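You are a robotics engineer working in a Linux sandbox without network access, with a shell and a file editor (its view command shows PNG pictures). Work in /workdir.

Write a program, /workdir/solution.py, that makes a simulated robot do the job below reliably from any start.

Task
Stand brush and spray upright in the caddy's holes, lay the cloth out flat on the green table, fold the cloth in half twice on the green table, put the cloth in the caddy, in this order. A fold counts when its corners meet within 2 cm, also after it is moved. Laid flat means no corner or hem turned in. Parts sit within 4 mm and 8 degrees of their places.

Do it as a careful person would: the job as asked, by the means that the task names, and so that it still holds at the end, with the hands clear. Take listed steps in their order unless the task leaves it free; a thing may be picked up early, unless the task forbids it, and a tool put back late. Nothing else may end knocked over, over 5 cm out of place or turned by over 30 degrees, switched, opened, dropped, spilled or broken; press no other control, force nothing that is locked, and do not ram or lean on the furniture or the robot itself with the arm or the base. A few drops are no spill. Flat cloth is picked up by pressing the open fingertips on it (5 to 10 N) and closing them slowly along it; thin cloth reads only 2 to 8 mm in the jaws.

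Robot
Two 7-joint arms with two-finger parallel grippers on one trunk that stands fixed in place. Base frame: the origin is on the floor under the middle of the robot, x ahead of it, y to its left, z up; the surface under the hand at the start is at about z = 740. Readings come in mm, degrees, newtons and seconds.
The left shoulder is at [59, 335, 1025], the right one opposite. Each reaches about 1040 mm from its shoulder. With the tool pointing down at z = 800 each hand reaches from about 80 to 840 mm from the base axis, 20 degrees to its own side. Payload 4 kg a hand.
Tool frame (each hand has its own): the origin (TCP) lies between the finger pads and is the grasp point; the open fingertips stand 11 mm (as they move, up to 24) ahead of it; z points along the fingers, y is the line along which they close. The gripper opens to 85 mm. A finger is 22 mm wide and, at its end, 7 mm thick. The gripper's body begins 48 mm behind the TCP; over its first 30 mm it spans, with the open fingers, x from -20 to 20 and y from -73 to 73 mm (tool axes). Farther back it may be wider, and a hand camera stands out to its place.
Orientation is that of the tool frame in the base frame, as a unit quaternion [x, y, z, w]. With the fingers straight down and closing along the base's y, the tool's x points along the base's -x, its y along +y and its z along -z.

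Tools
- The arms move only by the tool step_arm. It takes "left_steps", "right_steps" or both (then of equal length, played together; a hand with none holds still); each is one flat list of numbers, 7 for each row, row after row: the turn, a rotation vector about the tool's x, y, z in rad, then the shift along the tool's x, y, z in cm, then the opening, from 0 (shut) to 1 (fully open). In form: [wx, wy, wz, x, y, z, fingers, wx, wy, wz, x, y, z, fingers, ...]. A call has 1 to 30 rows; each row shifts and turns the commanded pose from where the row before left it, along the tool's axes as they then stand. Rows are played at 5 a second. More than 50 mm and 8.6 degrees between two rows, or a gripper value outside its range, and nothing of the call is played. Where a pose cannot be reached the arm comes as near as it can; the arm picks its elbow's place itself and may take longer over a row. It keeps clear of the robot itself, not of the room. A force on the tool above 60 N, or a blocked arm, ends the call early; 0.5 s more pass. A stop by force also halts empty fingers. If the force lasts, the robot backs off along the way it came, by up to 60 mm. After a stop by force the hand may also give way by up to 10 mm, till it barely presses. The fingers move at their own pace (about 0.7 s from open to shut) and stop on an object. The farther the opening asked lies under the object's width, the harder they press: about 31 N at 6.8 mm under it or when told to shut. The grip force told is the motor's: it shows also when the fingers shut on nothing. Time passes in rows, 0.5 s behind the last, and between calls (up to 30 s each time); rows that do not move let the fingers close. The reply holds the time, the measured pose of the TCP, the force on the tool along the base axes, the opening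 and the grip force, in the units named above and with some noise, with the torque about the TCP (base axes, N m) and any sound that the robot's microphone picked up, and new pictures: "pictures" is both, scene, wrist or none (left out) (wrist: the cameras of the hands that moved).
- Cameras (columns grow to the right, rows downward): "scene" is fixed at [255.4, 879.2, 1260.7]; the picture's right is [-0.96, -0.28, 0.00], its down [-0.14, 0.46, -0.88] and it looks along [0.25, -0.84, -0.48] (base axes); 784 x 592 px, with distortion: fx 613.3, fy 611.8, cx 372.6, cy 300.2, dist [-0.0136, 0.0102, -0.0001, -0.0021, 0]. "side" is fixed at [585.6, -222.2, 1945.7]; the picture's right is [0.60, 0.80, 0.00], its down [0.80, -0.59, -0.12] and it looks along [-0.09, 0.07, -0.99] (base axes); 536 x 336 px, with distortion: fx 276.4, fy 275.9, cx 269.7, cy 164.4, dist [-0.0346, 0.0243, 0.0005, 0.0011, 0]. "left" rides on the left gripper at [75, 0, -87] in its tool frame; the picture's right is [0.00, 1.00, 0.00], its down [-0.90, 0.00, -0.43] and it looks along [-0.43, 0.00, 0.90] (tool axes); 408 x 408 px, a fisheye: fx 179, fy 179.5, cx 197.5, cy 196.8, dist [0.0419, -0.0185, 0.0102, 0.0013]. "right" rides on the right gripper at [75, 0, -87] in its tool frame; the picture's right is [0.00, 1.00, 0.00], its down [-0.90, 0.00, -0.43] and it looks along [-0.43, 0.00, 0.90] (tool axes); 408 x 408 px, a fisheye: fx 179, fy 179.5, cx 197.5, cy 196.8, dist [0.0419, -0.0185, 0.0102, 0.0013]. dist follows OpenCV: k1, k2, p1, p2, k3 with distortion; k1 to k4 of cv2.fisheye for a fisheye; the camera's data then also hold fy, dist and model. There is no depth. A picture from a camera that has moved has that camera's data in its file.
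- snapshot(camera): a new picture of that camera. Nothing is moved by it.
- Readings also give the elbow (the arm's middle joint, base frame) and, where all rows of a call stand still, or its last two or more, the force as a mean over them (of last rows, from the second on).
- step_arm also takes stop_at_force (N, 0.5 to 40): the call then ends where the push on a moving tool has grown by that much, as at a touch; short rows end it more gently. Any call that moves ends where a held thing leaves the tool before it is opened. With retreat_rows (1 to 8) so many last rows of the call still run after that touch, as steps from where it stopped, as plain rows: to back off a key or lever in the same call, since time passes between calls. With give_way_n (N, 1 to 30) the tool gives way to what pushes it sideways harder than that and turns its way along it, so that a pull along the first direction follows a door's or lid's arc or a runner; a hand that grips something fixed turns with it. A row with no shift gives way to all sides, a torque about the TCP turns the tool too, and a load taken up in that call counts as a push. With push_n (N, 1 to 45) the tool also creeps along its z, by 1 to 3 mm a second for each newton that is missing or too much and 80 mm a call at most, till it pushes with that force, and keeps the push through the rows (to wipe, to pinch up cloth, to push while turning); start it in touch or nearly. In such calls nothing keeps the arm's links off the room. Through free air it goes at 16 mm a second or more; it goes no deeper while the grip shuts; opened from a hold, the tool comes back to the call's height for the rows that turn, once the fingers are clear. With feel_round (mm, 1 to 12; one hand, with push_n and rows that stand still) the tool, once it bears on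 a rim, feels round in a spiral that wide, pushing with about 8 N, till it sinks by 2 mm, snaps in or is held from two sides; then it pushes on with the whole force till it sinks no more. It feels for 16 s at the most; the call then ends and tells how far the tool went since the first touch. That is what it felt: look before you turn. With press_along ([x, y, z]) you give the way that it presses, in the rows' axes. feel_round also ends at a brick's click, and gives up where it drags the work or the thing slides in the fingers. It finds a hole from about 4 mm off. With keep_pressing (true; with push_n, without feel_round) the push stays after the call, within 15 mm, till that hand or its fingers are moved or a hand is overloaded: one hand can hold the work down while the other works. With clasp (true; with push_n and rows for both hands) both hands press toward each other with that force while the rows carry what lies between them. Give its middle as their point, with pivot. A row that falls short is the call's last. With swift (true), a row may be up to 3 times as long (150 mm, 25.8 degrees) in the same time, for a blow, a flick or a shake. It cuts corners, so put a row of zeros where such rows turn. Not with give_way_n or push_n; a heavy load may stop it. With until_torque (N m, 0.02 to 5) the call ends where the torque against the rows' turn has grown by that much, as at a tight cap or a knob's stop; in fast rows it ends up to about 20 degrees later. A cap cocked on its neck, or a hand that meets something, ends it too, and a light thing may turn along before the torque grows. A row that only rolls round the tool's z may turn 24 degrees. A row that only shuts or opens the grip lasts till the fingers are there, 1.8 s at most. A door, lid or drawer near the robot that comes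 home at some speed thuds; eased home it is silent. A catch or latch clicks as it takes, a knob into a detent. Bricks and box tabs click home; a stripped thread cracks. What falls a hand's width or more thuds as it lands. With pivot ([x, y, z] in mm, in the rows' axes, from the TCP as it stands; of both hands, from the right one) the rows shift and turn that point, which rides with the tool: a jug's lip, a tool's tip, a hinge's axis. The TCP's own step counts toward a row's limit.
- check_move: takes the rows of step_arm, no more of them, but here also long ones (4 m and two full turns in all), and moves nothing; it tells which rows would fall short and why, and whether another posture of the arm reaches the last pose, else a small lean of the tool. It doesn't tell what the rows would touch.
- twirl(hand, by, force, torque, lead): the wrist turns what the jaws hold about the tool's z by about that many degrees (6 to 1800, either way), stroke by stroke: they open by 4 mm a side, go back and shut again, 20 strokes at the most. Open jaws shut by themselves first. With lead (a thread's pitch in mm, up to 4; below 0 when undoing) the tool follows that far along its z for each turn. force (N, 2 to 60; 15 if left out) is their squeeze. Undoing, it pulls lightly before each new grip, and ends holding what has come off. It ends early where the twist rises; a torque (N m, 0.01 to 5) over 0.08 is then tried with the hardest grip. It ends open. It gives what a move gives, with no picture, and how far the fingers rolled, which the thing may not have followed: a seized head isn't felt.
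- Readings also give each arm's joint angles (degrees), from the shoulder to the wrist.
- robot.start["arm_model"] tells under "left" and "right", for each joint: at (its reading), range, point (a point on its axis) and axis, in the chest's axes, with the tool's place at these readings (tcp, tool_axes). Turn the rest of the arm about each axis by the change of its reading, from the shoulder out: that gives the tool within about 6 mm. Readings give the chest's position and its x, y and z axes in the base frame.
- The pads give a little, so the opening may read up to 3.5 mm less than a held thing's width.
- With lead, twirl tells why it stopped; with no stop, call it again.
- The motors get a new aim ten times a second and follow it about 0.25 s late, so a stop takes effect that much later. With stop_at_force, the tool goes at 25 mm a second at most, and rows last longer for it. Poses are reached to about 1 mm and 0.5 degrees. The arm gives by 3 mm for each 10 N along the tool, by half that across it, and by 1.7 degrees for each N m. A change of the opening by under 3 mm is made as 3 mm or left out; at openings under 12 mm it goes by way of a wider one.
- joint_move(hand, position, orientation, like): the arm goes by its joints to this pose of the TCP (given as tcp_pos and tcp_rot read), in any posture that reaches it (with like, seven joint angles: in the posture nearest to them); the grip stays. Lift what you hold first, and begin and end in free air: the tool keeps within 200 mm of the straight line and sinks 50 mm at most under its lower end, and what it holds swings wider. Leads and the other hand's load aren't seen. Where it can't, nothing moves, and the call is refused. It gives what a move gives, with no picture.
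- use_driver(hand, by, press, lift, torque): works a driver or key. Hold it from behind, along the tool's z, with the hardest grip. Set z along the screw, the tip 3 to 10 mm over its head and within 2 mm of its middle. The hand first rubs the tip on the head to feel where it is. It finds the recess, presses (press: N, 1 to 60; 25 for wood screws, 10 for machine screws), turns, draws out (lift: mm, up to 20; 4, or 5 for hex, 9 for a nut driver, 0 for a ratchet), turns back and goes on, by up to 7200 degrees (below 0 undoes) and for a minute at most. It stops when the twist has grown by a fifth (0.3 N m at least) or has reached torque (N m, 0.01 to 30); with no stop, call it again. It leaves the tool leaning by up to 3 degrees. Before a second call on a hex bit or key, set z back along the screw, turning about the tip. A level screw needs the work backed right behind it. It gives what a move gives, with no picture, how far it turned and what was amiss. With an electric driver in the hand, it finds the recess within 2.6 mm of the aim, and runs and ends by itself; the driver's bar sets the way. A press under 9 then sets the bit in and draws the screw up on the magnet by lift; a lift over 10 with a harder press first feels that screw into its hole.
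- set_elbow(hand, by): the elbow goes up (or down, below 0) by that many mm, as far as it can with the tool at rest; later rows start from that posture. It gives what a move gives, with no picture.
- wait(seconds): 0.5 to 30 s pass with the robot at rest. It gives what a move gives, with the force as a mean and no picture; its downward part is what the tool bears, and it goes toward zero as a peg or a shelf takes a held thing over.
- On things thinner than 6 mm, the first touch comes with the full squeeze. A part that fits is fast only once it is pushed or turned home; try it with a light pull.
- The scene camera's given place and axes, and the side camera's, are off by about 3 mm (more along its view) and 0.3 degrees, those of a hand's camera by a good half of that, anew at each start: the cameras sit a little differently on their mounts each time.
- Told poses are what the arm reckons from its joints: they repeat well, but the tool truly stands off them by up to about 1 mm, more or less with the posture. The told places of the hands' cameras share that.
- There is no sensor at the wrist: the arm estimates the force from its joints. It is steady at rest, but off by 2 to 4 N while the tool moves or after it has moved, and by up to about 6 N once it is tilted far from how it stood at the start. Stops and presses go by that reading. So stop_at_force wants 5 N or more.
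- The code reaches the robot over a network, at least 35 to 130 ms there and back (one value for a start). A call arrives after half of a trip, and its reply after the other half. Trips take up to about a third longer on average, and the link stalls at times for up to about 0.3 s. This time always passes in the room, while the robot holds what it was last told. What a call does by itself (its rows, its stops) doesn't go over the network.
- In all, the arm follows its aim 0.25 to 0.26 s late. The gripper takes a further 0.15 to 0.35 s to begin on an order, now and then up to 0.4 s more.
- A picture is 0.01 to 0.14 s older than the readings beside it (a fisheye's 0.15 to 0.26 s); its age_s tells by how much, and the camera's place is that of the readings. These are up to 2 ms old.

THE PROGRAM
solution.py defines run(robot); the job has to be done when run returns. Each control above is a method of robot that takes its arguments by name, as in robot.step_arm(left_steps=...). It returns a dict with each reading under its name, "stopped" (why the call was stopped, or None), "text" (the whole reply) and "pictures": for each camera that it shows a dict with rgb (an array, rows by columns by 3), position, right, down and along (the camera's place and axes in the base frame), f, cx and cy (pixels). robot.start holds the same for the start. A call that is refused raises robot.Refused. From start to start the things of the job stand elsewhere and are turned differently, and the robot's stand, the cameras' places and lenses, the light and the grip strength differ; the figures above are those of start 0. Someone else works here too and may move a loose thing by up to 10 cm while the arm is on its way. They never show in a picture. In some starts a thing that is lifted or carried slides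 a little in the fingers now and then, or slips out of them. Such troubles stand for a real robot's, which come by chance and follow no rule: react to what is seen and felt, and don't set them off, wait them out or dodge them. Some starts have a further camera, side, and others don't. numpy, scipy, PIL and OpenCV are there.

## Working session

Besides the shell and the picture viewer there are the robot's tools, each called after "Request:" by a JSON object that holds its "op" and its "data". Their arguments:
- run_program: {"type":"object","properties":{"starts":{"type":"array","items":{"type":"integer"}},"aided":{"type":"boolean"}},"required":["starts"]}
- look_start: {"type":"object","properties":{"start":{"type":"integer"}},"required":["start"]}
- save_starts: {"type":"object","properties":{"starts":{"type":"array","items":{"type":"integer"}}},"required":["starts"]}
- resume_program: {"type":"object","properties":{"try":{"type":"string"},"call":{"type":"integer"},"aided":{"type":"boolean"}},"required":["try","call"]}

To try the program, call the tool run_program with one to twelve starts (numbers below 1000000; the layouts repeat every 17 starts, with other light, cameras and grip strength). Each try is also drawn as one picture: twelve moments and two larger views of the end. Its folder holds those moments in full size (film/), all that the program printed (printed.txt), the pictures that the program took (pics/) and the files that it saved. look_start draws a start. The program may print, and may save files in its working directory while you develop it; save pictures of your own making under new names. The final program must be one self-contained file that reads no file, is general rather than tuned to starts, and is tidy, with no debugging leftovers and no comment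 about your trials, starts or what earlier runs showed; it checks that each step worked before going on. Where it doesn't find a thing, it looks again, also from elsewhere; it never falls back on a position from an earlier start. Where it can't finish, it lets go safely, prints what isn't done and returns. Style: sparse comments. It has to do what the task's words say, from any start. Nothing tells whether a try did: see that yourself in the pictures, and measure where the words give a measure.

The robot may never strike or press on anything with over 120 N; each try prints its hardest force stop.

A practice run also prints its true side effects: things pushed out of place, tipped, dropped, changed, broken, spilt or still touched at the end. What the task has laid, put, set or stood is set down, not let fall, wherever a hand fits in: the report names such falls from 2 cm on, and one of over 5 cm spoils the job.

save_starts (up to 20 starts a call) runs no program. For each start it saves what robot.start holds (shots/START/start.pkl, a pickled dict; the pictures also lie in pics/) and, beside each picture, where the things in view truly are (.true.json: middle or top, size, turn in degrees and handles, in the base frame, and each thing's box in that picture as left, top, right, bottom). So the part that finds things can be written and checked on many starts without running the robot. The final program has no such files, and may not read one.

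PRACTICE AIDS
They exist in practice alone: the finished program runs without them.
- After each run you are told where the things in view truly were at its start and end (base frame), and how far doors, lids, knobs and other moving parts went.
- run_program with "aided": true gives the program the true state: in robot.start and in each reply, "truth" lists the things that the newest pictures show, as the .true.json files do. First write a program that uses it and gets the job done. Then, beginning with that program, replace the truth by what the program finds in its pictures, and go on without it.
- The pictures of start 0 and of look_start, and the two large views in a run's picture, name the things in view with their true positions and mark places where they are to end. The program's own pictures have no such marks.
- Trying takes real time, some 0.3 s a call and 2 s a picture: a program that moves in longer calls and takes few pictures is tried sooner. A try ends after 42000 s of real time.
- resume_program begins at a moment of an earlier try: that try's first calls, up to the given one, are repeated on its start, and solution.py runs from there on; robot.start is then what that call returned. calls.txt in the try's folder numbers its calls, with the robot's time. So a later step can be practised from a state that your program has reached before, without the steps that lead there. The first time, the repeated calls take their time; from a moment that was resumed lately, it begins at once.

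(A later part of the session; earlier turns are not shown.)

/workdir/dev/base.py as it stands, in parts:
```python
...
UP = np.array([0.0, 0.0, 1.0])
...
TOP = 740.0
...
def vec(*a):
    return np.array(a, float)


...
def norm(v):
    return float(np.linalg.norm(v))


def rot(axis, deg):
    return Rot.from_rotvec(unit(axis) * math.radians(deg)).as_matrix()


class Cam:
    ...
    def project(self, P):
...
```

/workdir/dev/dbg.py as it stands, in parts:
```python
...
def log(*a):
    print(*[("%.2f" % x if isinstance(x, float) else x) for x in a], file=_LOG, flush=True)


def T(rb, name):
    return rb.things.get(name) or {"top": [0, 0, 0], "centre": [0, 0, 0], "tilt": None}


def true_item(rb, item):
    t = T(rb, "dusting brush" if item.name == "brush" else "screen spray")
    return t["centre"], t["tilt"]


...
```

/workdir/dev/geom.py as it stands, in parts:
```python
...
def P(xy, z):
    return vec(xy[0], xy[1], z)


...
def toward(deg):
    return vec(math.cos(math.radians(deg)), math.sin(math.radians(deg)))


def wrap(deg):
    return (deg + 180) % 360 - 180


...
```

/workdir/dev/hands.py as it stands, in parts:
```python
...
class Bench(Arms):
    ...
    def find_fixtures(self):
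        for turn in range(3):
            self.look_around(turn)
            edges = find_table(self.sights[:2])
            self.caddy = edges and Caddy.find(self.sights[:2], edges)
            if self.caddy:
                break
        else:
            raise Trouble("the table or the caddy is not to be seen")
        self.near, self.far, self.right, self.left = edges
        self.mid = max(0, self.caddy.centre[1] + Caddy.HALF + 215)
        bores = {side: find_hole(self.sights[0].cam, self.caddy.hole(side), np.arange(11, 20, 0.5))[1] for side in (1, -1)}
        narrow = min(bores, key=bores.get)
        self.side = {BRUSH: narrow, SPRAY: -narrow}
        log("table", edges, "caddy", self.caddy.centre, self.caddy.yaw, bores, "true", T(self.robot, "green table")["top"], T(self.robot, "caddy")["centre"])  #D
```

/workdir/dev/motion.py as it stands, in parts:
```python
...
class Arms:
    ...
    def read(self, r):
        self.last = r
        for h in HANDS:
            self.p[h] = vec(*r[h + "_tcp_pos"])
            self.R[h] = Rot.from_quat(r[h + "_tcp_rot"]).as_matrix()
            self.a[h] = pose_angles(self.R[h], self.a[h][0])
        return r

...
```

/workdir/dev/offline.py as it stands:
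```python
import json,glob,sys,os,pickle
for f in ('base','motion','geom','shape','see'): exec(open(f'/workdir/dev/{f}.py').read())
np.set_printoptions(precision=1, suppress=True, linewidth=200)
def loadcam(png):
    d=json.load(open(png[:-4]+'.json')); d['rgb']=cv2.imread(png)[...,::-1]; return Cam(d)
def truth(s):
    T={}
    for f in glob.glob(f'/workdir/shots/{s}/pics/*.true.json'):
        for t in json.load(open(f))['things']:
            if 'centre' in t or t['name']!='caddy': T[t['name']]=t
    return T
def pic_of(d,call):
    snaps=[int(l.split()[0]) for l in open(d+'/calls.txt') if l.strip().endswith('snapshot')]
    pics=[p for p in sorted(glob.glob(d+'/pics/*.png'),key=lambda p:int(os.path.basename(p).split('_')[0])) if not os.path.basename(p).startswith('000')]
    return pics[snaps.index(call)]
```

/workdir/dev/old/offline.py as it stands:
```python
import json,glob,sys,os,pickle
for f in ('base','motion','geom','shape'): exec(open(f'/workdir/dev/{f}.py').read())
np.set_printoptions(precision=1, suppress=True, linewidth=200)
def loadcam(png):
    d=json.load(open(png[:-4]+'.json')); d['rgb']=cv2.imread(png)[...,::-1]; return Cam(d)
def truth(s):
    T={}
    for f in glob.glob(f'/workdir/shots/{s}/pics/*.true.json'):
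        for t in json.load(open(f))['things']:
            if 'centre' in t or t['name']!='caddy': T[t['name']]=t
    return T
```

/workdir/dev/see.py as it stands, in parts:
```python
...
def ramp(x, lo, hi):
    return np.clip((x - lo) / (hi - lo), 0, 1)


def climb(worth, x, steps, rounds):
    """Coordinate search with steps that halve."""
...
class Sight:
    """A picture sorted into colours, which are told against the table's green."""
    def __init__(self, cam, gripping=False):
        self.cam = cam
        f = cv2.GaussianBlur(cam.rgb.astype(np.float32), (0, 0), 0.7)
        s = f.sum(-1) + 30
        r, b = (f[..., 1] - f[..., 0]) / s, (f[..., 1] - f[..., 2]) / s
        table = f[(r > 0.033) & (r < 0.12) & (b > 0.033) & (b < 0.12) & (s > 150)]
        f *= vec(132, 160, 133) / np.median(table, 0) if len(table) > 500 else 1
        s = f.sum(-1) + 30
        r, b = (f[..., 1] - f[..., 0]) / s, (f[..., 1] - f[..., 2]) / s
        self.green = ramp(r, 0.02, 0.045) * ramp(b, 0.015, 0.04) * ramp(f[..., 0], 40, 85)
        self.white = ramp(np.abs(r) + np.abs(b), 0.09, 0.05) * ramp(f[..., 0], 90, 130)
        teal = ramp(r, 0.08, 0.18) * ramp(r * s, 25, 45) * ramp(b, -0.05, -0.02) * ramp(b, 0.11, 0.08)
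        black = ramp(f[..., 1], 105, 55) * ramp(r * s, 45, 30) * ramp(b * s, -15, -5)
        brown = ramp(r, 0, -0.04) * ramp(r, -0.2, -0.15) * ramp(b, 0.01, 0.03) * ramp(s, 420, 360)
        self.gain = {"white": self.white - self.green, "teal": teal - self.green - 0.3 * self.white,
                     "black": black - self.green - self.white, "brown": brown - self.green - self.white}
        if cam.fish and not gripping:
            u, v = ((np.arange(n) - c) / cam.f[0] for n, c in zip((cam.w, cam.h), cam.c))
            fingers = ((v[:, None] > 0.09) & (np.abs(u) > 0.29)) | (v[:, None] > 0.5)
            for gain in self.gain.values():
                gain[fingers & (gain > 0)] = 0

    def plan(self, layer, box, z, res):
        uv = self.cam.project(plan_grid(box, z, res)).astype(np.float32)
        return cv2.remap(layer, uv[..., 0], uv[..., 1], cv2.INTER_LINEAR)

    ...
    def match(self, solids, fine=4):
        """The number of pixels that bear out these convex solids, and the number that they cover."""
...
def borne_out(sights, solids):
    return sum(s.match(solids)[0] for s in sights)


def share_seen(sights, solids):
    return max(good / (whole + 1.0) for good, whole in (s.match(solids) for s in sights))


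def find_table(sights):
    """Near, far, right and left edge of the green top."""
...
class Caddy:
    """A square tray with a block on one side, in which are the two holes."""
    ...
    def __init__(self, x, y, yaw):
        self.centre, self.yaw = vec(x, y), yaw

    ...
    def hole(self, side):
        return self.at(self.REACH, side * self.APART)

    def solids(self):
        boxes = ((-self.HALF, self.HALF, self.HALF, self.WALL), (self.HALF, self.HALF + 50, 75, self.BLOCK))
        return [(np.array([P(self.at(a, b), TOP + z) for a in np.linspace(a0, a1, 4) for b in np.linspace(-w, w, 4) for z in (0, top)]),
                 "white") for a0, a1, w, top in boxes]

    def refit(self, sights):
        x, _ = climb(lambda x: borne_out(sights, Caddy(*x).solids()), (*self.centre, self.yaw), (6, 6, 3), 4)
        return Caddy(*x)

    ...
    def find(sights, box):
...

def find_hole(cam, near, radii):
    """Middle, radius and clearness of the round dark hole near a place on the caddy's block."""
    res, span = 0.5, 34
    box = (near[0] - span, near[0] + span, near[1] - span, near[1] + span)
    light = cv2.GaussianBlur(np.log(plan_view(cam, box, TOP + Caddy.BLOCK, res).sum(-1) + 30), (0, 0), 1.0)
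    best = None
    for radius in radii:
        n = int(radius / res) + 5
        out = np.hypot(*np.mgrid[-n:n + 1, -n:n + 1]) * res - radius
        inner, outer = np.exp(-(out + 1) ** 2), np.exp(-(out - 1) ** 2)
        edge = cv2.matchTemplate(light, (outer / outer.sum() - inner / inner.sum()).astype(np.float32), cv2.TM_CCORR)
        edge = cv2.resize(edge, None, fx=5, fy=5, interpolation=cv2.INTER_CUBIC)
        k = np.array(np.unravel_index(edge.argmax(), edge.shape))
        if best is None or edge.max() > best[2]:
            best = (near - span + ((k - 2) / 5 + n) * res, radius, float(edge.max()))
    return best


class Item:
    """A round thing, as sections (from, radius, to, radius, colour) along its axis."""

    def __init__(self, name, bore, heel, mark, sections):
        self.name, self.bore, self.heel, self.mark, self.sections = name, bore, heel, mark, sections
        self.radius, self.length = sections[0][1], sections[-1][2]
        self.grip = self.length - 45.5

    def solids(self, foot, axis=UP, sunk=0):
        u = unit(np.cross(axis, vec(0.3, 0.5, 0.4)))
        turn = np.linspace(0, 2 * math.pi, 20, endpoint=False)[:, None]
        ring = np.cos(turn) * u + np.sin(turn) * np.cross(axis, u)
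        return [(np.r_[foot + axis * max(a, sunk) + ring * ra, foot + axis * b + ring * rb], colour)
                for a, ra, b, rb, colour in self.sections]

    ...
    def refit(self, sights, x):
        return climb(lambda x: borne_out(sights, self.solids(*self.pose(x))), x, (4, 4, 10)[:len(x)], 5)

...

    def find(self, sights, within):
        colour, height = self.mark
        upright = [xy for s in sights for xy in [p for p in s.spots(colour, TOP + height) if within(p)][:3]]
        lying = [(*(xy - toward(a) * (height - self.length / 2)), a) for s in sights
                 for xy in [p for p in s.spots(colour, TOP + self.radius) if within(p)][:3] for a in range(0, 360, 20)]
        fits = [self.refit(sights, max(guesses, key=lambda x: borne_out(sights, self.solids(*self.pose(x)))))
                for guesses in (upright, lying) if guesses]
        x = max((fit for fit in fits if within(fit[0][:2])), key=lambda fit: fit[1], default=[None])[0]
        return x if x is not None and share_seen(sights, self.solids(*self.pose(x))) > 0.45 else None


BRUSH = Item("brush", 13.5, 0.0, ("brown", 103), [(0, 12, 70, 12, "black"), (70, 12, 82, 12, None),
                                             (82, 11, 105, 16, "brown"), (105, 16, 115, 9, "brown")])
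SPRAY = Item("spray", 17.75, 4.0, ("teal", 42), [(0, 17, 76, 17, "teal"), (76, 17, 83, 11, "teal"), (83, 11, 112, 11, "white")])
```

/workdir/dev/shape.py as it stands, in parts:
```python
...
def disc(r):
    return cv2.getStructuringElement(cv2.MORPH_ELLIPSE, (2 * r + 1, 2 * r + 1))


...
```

```bash
cd /workdir && grep RES runs/015_start9/log.txt; cat > /tmp/t5.py <<'E'
exec(open('/workdir/dev/offline.py').read())
for k in (0,2,3,4,5,6,7,9,10,12,13,14):
    d=f'/workdir/runs/014_start{k}'; T=truth(k)
    snaps=[int(l.split()[0]) for l in open(d+'/calls.txt') if l.strip().endswith('snapshot')]
    S=[Sight(loadcam(pic_of(d,n))) for n in snaps[:3]]
    tb=find_table(S[:2]); within=lambda p: tb[0]<p[0]<tb[1] and tb[2]<p[1]<tb[3]
    out=[k]
    for it,name in ((BRUSH,'dusting brush'),(SPRAY,'screen spray')):
        c=vec(*T[name]['centre'][:2]); x=it.find(S,within)
        out+=[None if x is None else np.r_[x[:2]-c,x[2:]], [int(100*share_seen([s],it.solids(P(c,TOP)))) for s in S]]
    print(*out)
E
python3 /tmp/t5.py
```

```text
RES brush 75 75.90 27.30 20.10
RES brush 78 78.10 26.50 20.00
RES brush 81 81.20 28.10 20.00
RES brush 84 84.20 28.90 19.80
RES brush 88 87.80 30.00 18.90
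RES brush 93 92.10 31.60 18.40
RES brush 100 99.30 30.80 19.70
RES spray 66 66.70 34.00 19.20
RES spray 70 70.20 34.00 16.50
RES spray 74 73.90 34.00 18.80
0 [ 3.2 -5. ] [27, -5, 54] [ 2.6 -3.5] [46, 24, 46]
2 [-0.1 -1.2] [43, 7, 77] [ 0.5 -0.4] [53, 56, 88]
3 [ 2.4 -5. ] [37, 44, 67] [ 2.6 -8. ] [68, 32, 70]
4 [ 2.2 -0.5] [54, -44, 70] [ 2.  -1.5] [71, 67, 76]
5 [-6.6  0.4] [41, 1, 39] [-6.   1.9] [72, 13, 61]
6 [3.1 1.8] [30, 26, 58] [ 3.2 -2.3] [72, -1, 54]
7 [ 1.4 -0.8] [44, -13, 54] [ 1.4 -0.7] [71, 21, 69]
9 [ 0.5 -0.9] [41, 45, 75] [ 0.7 -0. ] [59, 27, 89]
10 [-3.2  5.3] [27, 25, 39] [-2.4  5.9] [65, 65, 54]
12 [-1.5  0.8] [53, 0, 77] [-2.1  1.5] [57, 55, 77]
13 [-1.8 -2. ] [55, 46, 71] [-0.5 -2.5] [69, -3, 85]
14 [ 8.4 -2.6] [44, 36, 19] [ 10.5 -12.1] [81, -3, 49]
```

```bash
cd /workdir && head -8 runs/014_start4/log.txt | cut -c1-60; cat > /tmp/t5.py <<'E'
exec(open('/workdir/dev/offline.py').read())
ims=[]
for k in (0,2,3,4,5,6,7,9,10,12,13,14):
    d=f'/workdir/runs/014_start{k}'; T=truth(k)
    snaps=[int(l.split()[0]) for l in open(d+'/calls.txt') if l.strip().endswith('snapshot')]
    S=[Sight(loadcam(pic_of(d,n))) for n in snaps[:3]]
    tt=T['green table']['top']; c=Caddy(tt[0]-190,tt[1]-290,0)
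    tb=find_table(S[:2]); f=Caddy.find(S[:2],tb)
    rgb=S[0].cam.rgb; u=S[0].cam.project(P(c.centre,744)).astype(int); u2=S[0].cam.project(P(c.centre+[100,200],744)).astype(int)
    print(k,[int(100*share_seen([s],c.solids())) for s in S], f and np.r_[f.centre-c.centre,f.yaw], rgb[u[1],u[0]], rgb[u2[1],u2[0]])
    if k in (2,4,14,10): ims.append(np.hstack([rgb[:300,:,::-1],np.repeat((S[0].gain['white'][:300]*127+127).astype(np.uint8)[...,None],3,-1)]))
cv2.imwrite('/tmp/a.png',np.vstack([np.hstack(ims[:2]),np.hstack(ims[2:])]))
E
python3 /tmp/t5.py
```

```text
  #1 t=0.9 {'hand': 'left', 'by': 200} | l [422.6, 180.0, 10
  #2 t=2.6 {'hand': 'right', 'by': 200} | r [506.8, -196.1, 
  #3 t=7.0  | l [463.3, 151.0, 1099.3] F[-3.0, 0.6, -1.0] w8
  #4 t=11.3  | l [499.8, 125.1, 1123.2] F[-2.3, 1.6, -0.4] w
  #8 t=14.1  | l [589.3, 185.9, 1122.4] F[-1.8, 0.5, -0.2] w
  #12 t=17.5  | l [411.0, 74.0, 1122.8] F[-1.4, 0.0, 0.1] w8
table (236, 932, -486, 402) caddy [ 394.  -331.5] 0.00 {1: n
== 01 brush call=15 t=17.5 real=64 true [[551, 153, 741], [4
0 [93, 67, 72] [-0.2 -4.8  0.4] [221 236 245] [186 228 193]
2 [97, 67, 82] None [247 254 242] [153 191 158]
3 [95, 83, 86] [ 4.2 -2.2  0.4] [254 254 252] [162 197 162]
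4 [98, 82, 85] None [252 254 252] [155 193 165]
5 [95, 34, 88] [ 0.8 -3.   0. ] [253 251 248] [181 218 189]
6 [96, 67, 88] [ 3.2 -0.8  0. ] [233 228 221] [143 170 143]
7 [99, 80, 75] [ 2.  -1.5  0.4] [252 255 255] [158 200 181]
9 [98, 61, 87] [ 1.5 -1.5  0.4] [222 218 210] [136 162 135]
10 [98, 62, 85] None [211 236 246] [134 183 169]
12 [97, 67, 86] None [245 252 249] [157 197 174]
13 [96, 68, 91] [30.  -4.2  0. ] [227 224 211] [136 164 134]
14 [96, 51, 65] [ 0.8 -1.8  0. ] [230 222 215] [130 152 128]
```

View /tmp/a.png

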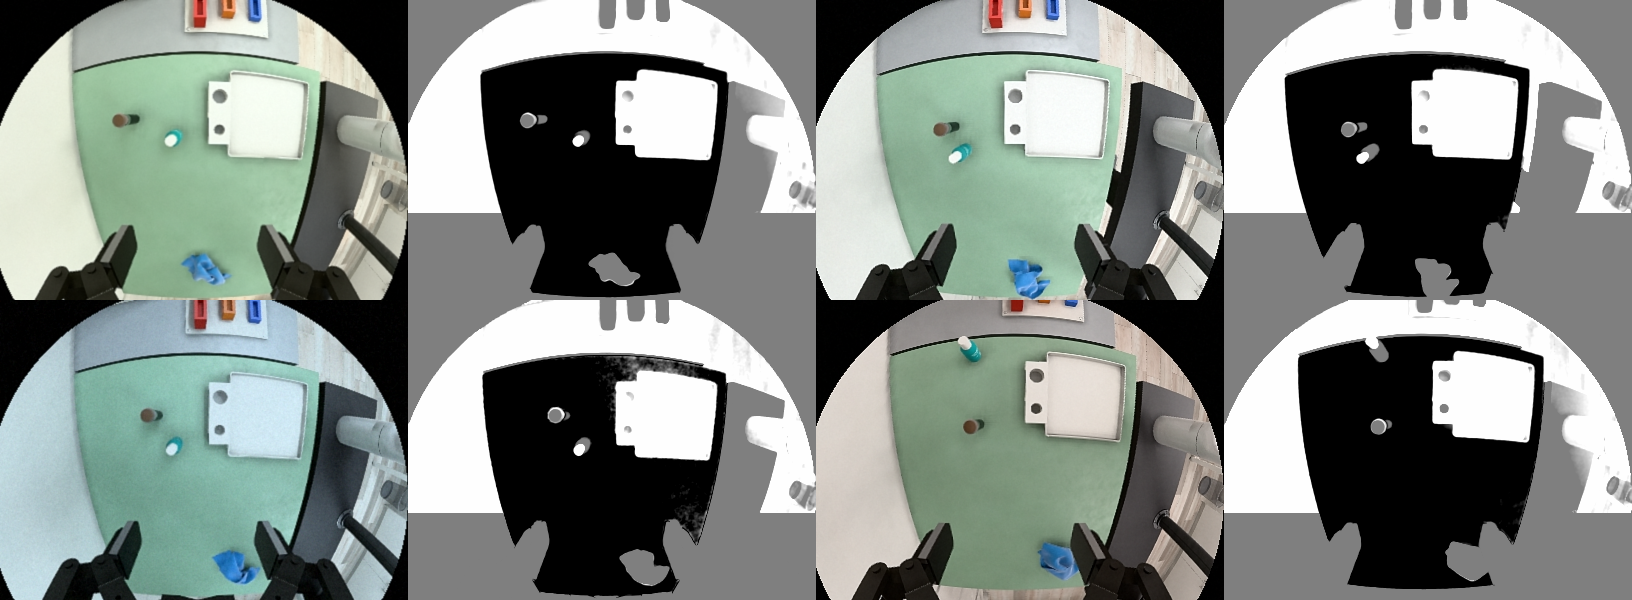

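```bash
cd /workdir && python3 - <<'E'
s=open('dev/see.py').read()
s=s.replace("ramp(b, 0.015, 0.04) * ramp(f[..., 0], 40, 85)","ramp(b, 0, 0.025) * ramp(f[..., 0], 40, 85)")
s=s.replace("self.white = ramp(np.abs(r) + np.abs(b), 0.09, 0.05) * ramp","self.white = ramp(r, 0.045, 0.025) * ramp(np.abs(r) + np.abs(b), 0.1, 0.06) * ramp")
a=s.index("    def refit(self, sights):\n        x, _ = climb(lambda x: borne_out(sights, Caddy"); b=s.index("def find_hole")
s=s[:a]+'''    def refit(self, sight):
        x, _ = climb(lambda x: sight.match(Caddy(*x).solids(), 2)[0], (*self.centre, self.yaw), (6, 6, 3), 4)
        return Caddy(*x)

    @staticmethod
    def find(sight, box):
        white = cv2.morphologyEx((sight.plan(sight.white, box, TOP + 20, 3) > 0.5).astype(np.uint8), cv2.MORPH_OPEN, disc(6))
        guesses = []
        for c in cv2.findContours(white, cv2.RETR_EXTERNAL, cv2.CHAIN_APPROX_SIMPLE)[0]:
            if cv2.contourArea(c) * 9 > 15000:
                xy, _, yaw = cv2.minAreaRect((c[:, 0, ::-1] * 3 + vec(box[0], box[2])).astype(np.float32))
                guesses += [Caddy(*(xy - 25 * toward(a)), wrap(a)).refit(sight) for a in yaw + 90 * np.arange(4)]
        best = max(guesses, key=lambda c: share_seen([sight], c.solids()), default=None)
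        return best if best and share_seen([sight], best.solids()) > 0.7 else None


'''+s[b:]
s=s.replace("res, span = 0.5, 34","res, span = 0.5, max(radii) + 11")
s=s.replace('''    def __init__(self, name, bore, heel, mark, sections):
        self.name, self.bore, self.heel, self.mark, self.sections = name, bore, heel, mark, sections
        self.radius, self.length = sections[0][1], sections[-1][2]
        self.grip = self.length - 45.5
''','''    def __init__(self, name, bore, grip, heel, mark, sections):
        self.name, self.bore, self.grip, self.heel, self.mark, self.sections = name, bore, grip, heel, mark, sections
        self.radius, self.length = sections[0][1], sections[-1][2]
''')
a=s.index('BRUSH = Item(')
s=s[:a]+'''BRUSH = Item("brush", bore=13.0, grip=80.0, heel=0.0, mark=("brown", 103),
             sections=[(0, 12, 70, 12, "black"), (70, 12, 82, 12, None), (82, 11, 105, 16, "brown"), (105, 16, 115, 9, "brown")])
SPRAY = Item("spray", bore=17.0, grip=67.0, heel=4.0, mark=("teal", 42),
             sections=[(0, 17, 76, 17, "teal"), (76, 17, 83, 11, "teal"), (83, 11, 112, 11, "white")])
'''
s=s.replace('''    def find(self, sights, within):''','''    def slip_seen(self, sight, foot, hinge):
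        """How far a held thing has slid down, and tilted about the fingers' line, from where its foot should be."""
        def share(x):
            axis = rot(hinge, x[1]) @ UP
            return share_seen([sight], self.solids(foot + UP * self.grip - axis * (self.grip + x[0]), axis))
        return climb(share, (0, 0), (6, 4), 4)

    def find(self, sights, within):''')
open('dev/see.py','w').write(s)
E
cat > /tmp/t6.py <<'E'
exec(open('/workdir/dev/offline.py').read())
import re
for k in (0,2,3,4,5,6,7,9,10,12,13,14):
    d=f'/workdir/runs/014_start{k}'; n=0; out=[]; T=truth(k); tt=T['green table']['top']; c0=Caddy(tt[0]-190,tt[1]-290,0)
    snaps=[int(l.split()[0]) for l in open(d+'/calls.txt') if l.strip().endswith('snapshot')]
    S=[Sight(loadcam(pic_of(d,n))) for n in snaps[:2]]
    tb=find_table(S[:2]); f=Caddy.find(S[0],tb); out.append(np.r_[f.centre-c0.centre,f.yaw])
    for l in open(d+'/log.txt'):
        m=re.match(r'  #(\d+)',l)
        if m: n=int(m.group(1))
        m=re.match(r'== \d+ (brush|spray)',l)
        if m: it=BRUSH if m.group(1)=='brush' else SPRAY
        m=re.match(r'   in air.*\[ *([\d.]+) +([-\d.]+) +([\d.]+) *\]$',l.rstrip())
        if m:
            foot=vec(*map(float,m.groups())); s=Sight(loadcam(pic_of(d,n+1)),True)
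            x,v=it.slip_seen(s,foot,s.cam.R[0]); c=f.refit(s); f2=Caddy.find(s,tb)
            sd=1 if it is BRUSH else -1
            h=find_hole(s.cam,c.hole(sd),it.bore+np.arange(-.75,.8,.25))
            out.append(f"| {it.name[0]} {x} {v:.2f} cad{np.r_[c.hole(sd)-h[0],c.yaw]} {share_seen([s],c.solids()):.2f} {'F' if f2 and norm(f2.hole(sd)-h[0])<6 else '-'} r{h[1]} {h[2]:.2f}")
    print(k,*out)
E
python3 /tmp/t6.py
```

```text
0 [-0.2 -4.  -0.4] | b [ 1.5 -2. ] 0.79 cad[ 0.6 -0.1 -0.4] 0.93 F r12.75 0.54 | s [ 10.5 -10. ] 0.65 cad[1.2 0.1 0. ] 0.90 F r16.5 0.37
2 [ 1.5 -2.2  0.4] | b [-0.8 -3. ] 0.89 cad[ 1.1 -0.1  0. ] 0.94 F r13.0 0.61 | s [ 7.5 -6. ] 0.70 cad[ 1.2 -0.9  0.4] 0.89 F r17.5 0.47
3 [ 4.2 -2.2  0.4] | b [ 1.5 -1.5] 0.87 cad[ 0.  -0.4  0. ] 0.92 F r12.75 0.56 | s [12. -6.] 0.67 cad[ 0.5 -0.1  0. ] 0.90 F r16.75 0.47
4 [-1.  -1.2  0. ] | b [-42.   -5.5] 0.33 cad[ 0.5 -0.8 -0.4] 0.94 F r13.25 0.71 | b [-0.8 -2. ] 0.84 cad[ 0.  -0.1 -6.4] 0.90 F r13.25 0.61 | s [ 9. -6.] 0.77 cad[ 0.1 -0.1 -6.8] 0.92 F r17.5 0.53
5 [ 0.8 -3.   0. ] | b [ 1.5 -2. ] 0.80 cad[ 0.4 -0.2  0. ] 0.94 F r13.0 0.60 | s [11.2 -6. ] 0.73 cad[-0.1 -0.1  0. ] 0.90 F r17.25 0.51
6 [ 3.2 -0.8  0. ] | b [ 3.  -2.5] 0.86 cad[0.4 0.1 0. ] 0.94 F r12.75 0.48 | s [10.5 -6. ] 0.69 cad[ 0.4 -0.4 -0.4] 0.90 F r17.0 0.47
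7 [ 2.  -1.5  0.4] | b [ 3.  -3.5] 0.79 cad[ 1.  -0.1 -0.4] 0.95 F r12.75 0.40 | s [ 9. -6.] 0.71 cad[ 0.4 -0.4  0.4] 0.91 F r17.0 0.35
9 [ 1.5 -1.   0. ] | b [ 1.5 -3. ] 0.84 cad[ 0.4 -0.4  0. ] 0.95 F r12.5 0.45 | s [11.2 -6. ] 0.71 cad[0.6 0.4 0.4] 0.90 F r16.75 0.45
10 [ 0.8 -0.8  0. ] | b [  9.8 -11. ] 0.75 cad[ 0.1 -0.4  0. ] 0.92 F r12.5 0.69 | s [16.5 -6. ] 0.67 cad[-0.4  1.2  0.4] 0.87 F r16.75 0.52
12 [ 2.  -1.5  0. ] | b [ 4.5 -4. ] 0.84 cad[-0.1  0.1  0.4] 0.96 F r12.75 0.46 | s [11.2 -6.5] 0.71 cad[0.1 0.1 0. ] 0.90 F r17.0 0.45
13 [ 0.8 -4.2  0.4] | b [ 0.8 -1. ] 0.91 cad[ 1.1 -1.1 -0.4] 0.93 F r13.25 0.52 | s [10.5 -6. ] 0.81 cad[-1.  -2.1 -0.8] 0.95 F r16.75 0.40
14 [ 0.8 -1.8  0. ] | b [ 1.5 -1.5] 0.87 cad[ 0.8 -0.6  0. ] 0.93 F r12.75 0.67 | s [12. -6.] 0.75 cad[ 0.4 -0.4 -0.8] 0.89 F r17.0 0.57
```

```bash
cd /workdir && ls && ls dev && wc -l dev/*.py && cat mk.sh && cat dev/base.py dev/motion.py dev/geom.py
```

```text
__pycache__
b2.py
brief.py
crop.py
dev
mk.sh
mont.py
pics
runs
shots
show_truth.py
solution.py
start0
base.py
cloth.py
cloth_v1.py
dbg.py
e1.py
e2.py
e3.py
e4.py
exbase.py
exp_col.py
geom.py
hands.py
items.py
job0.py
mock.py
mock6.py
motion.py
offline.py
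old
see.py
shape.py
t1.py
t2.py
t3.py
t4.py
t5.py
t6.py
x1.py
    83 dev/base.py
   324 dev/cloth.py
   315 dev/cloth_v1.py
    86 dev/dbg.py
    34 dev/e1.py
    25 dev/e2.py
    16 dev/e3.py
    35 dev/e4.py
    82 dev/exbase.py
    21 dev/exp_col.py
    69 dev/geom.py
    58 dev/hands.py
   176 dev/items.py
    22 dev/job0.py
    98 dev/mock.py
    36 dev/mock6.py
   100 dev/motion.py
    15 dev/offline.py
   214 dev/see.py
   120 dev/shape.py
    31 dev/t1.py
    36 dev/t2.py
   110 dev/t3.py
    56 dev/t4.py
    40 dev/t5.py
   101 dev/t6.py
    18 dev/x1.py
  2321 total
#!/bin/sh
cd /workdir/dev; cat "$@" > ../solution.py; python3 -m py_compile ../solution.py && echo ok; date
import math
import numpy as np
import cv2
from scipy import ndimage
from scipy.spatial.transform import Rotation as Rot

HANDS = ("left", "right")
UP = np.array([0.0, 0.0, 1.0])
R_DOWN = np.diag([-1.0, 1.0, -1.0])
TOP = 740.0
SIDE = 305.0


def vec(*a):
    return np.array(a, float)


def unit(v):
    v = np.asarray(v, float)
    return v / (np.linalg.norm(v) + 1e-12)


def norm(v):
    return float(np.linalg.norm(v))


def rot(axis, deg):
    return Rot.from_rotvec(unit(axis) * math.radians(deg)).as_matrix()


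class Cam:
    def __init__(self, pic):
        self.rgb = np.ascontiguousarray(pic["rgb"])
        self.p = np.array(pic["position"], float)
        u, _, vt = np.linalg.svd(np.array([pic["right"], pic["down"], pic["along"]], float))
        self.R = u @ vt
        self.f = np.array([pic["f"], pic.get("fy", pic["f"])], float)
        self.c = np.array([pic["cx"], pic["cy"]], float)
        self.fish = pic.get("model") == "fisheye"
        self.k = np.zeros(5)
        k = np.ravel(pic.get("dist", []))
        self.k[:len(k)] = k
        self.h, self.w = self.rgb.shape[:2]

    def _bend(self, t):
        k, s = self.k, t * t
        return t * (1 + s * (k[0] + s * (k[1] + s * (k[2] + s * k[3]))))

    def _warp(self, xy):
        k = self.k
        x, y = xy[..., 0], xy[..., 1]
        s = np.minimum(x * x + y * y, 3.0)
        g = 1 + s * (k[0] + s * (k[1] + s * k[4]))
        return np.stack([x * g + 2 * k[2] * x * y + k[3] * (s + 2 * x * x),
                         y * g + k[2] * (s + 2 * y * y) + 2 * k[3] * x * y], -1)

    def project(self, P):
        q = (np.asarray(P, float) - self.p) @ self.R.T
        if self.fish:
            r = np.hypot(q[..., 0], q[..., 1]) + 1e-9
            xy = q[..., :2] * (self._bend(np.minimum(np.arctan2(r, q[..., 2]), 1.6)) / r)[..., None]
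        else:
            xy = self._warp(q[..., :2] / np.maximum(q[..., 2:], 1e-3))
        return xy * self.f + self.c

    def rays(self, uv):
        xy = (np.asarray(uv, float) - self.c) / self.f
        if self.fish:
            r = np.hypot(xy[..., 0], xy[..., 1]) + 1e-9
            grid = np.linspace(0, 1.7, 600)
            t = np.interp(r, self._bend(grid), grid)
            q = np.concatenate([xy * (np.sin(t) / r)[..., None], np.cos(t)[..., None]], -1)
        else:
            g = xy.copy()
            for _ in range(6):
                g += xy - self._warp(g)
            q = np.concatenate([g, np.ones_like(g[..., :1])], -1)
            q /= np.linalg.norm(q, axis=-1, keepdims=True)
        return q @ self.R

    def on_plane(self, uv, z):
        d = self.rays(uv)
        return self.p + d * ((z - self.p[2]) / np.minimum(d[..., 2], -1e-3))[..., None]


SHOULDER = {"left": vec(59, 335), "right": vec(59, -335)}
OUT = {"left": 1, "right": -1}
INWARD = {"left": 270, "right": 90}
REST = {"rows": 2}


def pose_rot(a):
    lean = Rot.from_rotvec(np.radians([a[2], a[1], 0.0])).as_matrix()
    return rot(UP, a[0]) @ R_DOWN @ lean


def pose_angles(R, near):
    z = R.T @ -UP
    s = math.hypot(z[0], z[1])
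    t = math.degrees(math.atan2(s, z[2])) / max(s, 1e-9)
    pitch, roll = -z[0] * t, z[1] * t
    flat = R @ pose_rot((0, pitch, roll)).T
    yaw = math.degrees(math.atan2(flat[1, 0], flat[0, 0]))
    return vec(near + (yaw - near + 180) % 360 - 180, pitch, roll)


def to(p=None, a=None, w=None):
    return {"p": p, "a": a, "w": w}


class Arms:
    def __init__(self, robot):
        self.robot = robot
        self.p, self.R, self.a, self.w = {}, {}, {h: vec(0, 0, 0) for h in HANDS}, {}
        self.read(robot.start)
        for h in HANDS:
            self.w[h] = min(85.0, self.width(h))
            az = self.azimuth(h, self.p[h])
            j7 = self.last[h + "_joint angles"][6] * (1 if h == "left" else -1)
            self.a[h] = pose_angles(self.R[h], az + 180 - j7)

    @staticmethod
    def azimuth(h, p):
        d = p[:2] - SHOULDER[h]
        return math.degrees(math.atan2(d[1], d[0]))

    def read(self, r):
        self.last = r
        for h in HANDS:
            self.p[h] = vec(*r[h + "_tcp_pos"])
            self.R[h] = Rot.from_quat(r[h + "_tcp_rot"]).as_matrix()
            self.a[h] = pose_angles(self.R[h], self.a[h][0])
        return r

    def width(self, h):
        return self.last[h + "_width"]

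    def force(self, h):
        return vec(*self.last[h + "_force"])

    def look(self, name):
        return Cam(self.robot.snapshot(camera=name)["pictures"][name])

    def move(self, *legs, speed=230.0, **opts):
        """Each leg is a dict of hand -> to(...), with optional 'rows' or 'speed'."""
        hands = [h for h in HANDS if any(h in leg for leg in legs)]
        at = {h: (self.p[h], self.a[h], self.w[h]) for h in hands}
        path = {h: [] for h in hands}
        for leg in legs:
            goal, n = {}, leg.get("rows", 1)
            for h in hands:
                t = leg.get(h, to())
                p = at[h][0] if t["p"] is None else np.array(t["p"], float)
                a = at[h][1] if t["a"] is None else np.pad(np.ravel(t["a"]).astype(float), (0, 3))[:3]
                goal[h] = (p, a, at[h][2] if t["w"] is None else t["w"])
                n = max(n, math.ceil(norm(p - at[h][0]) / min(47.0, leg.get("speed", speed) / 5)),
                        math.ceil((norm(a[1:] - at[h][1][1:]) ** 2 * 1.2 + (a[0] - at[h][1][0]) ** 2) ** 0.5 / 7.6))
            for h in hands:
                for i in range(1, n + 1):
                    path[h].append(tuple(u + (v - u) * i / n for u, v in zip(at[h], goal[h])))
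            at = goal
        total = len(path[hands[0]])
        size = math.ceil(total / math.ceil(total / 30))
        prev = {h: (self.p[h], self.R[h]) for h in hands}
        for k in range(0, total, size):
            steps = {}
            for h in hands:
                p0, R0 = prev[h]
                rows = []
                for p, a, w in path[h][k:k + size]:
                    R = pose_rot(a)
                    turn, shift = Rot.from_matrix(R0.T @ R).as_rotvec(), R0.T @ (p - p0) / 10
                    rows += [*turn, *shift, min(1.0, max(0.0, w / 85))]
                    p0, R0 = p, R
                prev[h] = (p0, R0)
                steps[h + "_steps"] = [round(float(x), 5) for x in rows]
            r = self.robot.step_arm(**steps, **opts)
            for h in hands:
                _, self.a[h], self.w[h] = path[h][min(total, k + size) - 1]
            self.read(r)
            if r["stopped"]:
                break
        return r


TIP = 24.0


def P(xy, z):
    return vec(xy[0], xy[1], z)


def heading(d):
    return math.degrees(math.atan2(d[1], d[0]))


def toward(deg):
    return vec(math.cos(math.radians(deg)), math.sin(math.radians(deg)))


def wrap(deg):
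    return (deg + 180) % 360 - 180


def perp(d):
    return vec(-d[1], d[0])


def other(h):
    return "right" if h == "left" else "left"


def leaned(yaw, lean):
    """Angles of a tool whose fingers point along the horizontal vector lean, by its length in degrees."""
    t = pose_rot((yaw, 0, 0)).T @ P(lean, 0)
    return vec(yaw, t[0], -t[1])


def in_reach(h, tip, a, slack=0.0):
    z = pose_rot(a)[:, 2]
    d = tip - (310 + TIP) * z - P(SHOULDER[h], 1025)
    L = norm(d)
    if not 265 < L < 715 - slack:
        return False
    rise = math.asin(d[2] / L) - math.acos((L * L + 314 ** 2 - 421 ** 2) / (2 * L * 314))
    return P(unit(d[:2]) * math.cos(rise), math.sin(rise)) @ z > math.cos(math.radians(110))


def tip_to(h, tip, yaw, w=None, lean=(0, 0)):
    """Fingertips to a point; the tool leans outward as far as the reach asks for."""
    out = unit(tip[:2] - SHOULDER[h])
    for deg in range(0, 64, 3):
        a = leaned(yaw, vec(*lean) + out * deg)
        if in_reach(h, tip, a):
            break
    else:
        a = leaned(yaw, vec(*lean))
    return to(tip - TIP * pose_rot(a)[:, 2], a, w)


def yaw_margin(h, xy, yaw):
    return 180 - abs(yaw - Arms.azimuth(h, xy) - 180)


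def pick_yaw(h, xy, yaw, step=180, then=None, now=None):
    """Of the equivalent yaws, one that keeps the wrist off its ends, also after a later (place, turn)."""
    def worth(y):
        m = yaw_margin(h, xy, y)
        if then is not None:
            m = min(m, yaw_margin(h, then[0], y + then[1]))
        return min(m, 30) - (0 if now is None else abs(y - now) / 20) + m / 100
    return max((yaw % step + step * k for k in range(-360 // step, 720 // step)), key=worth)
```

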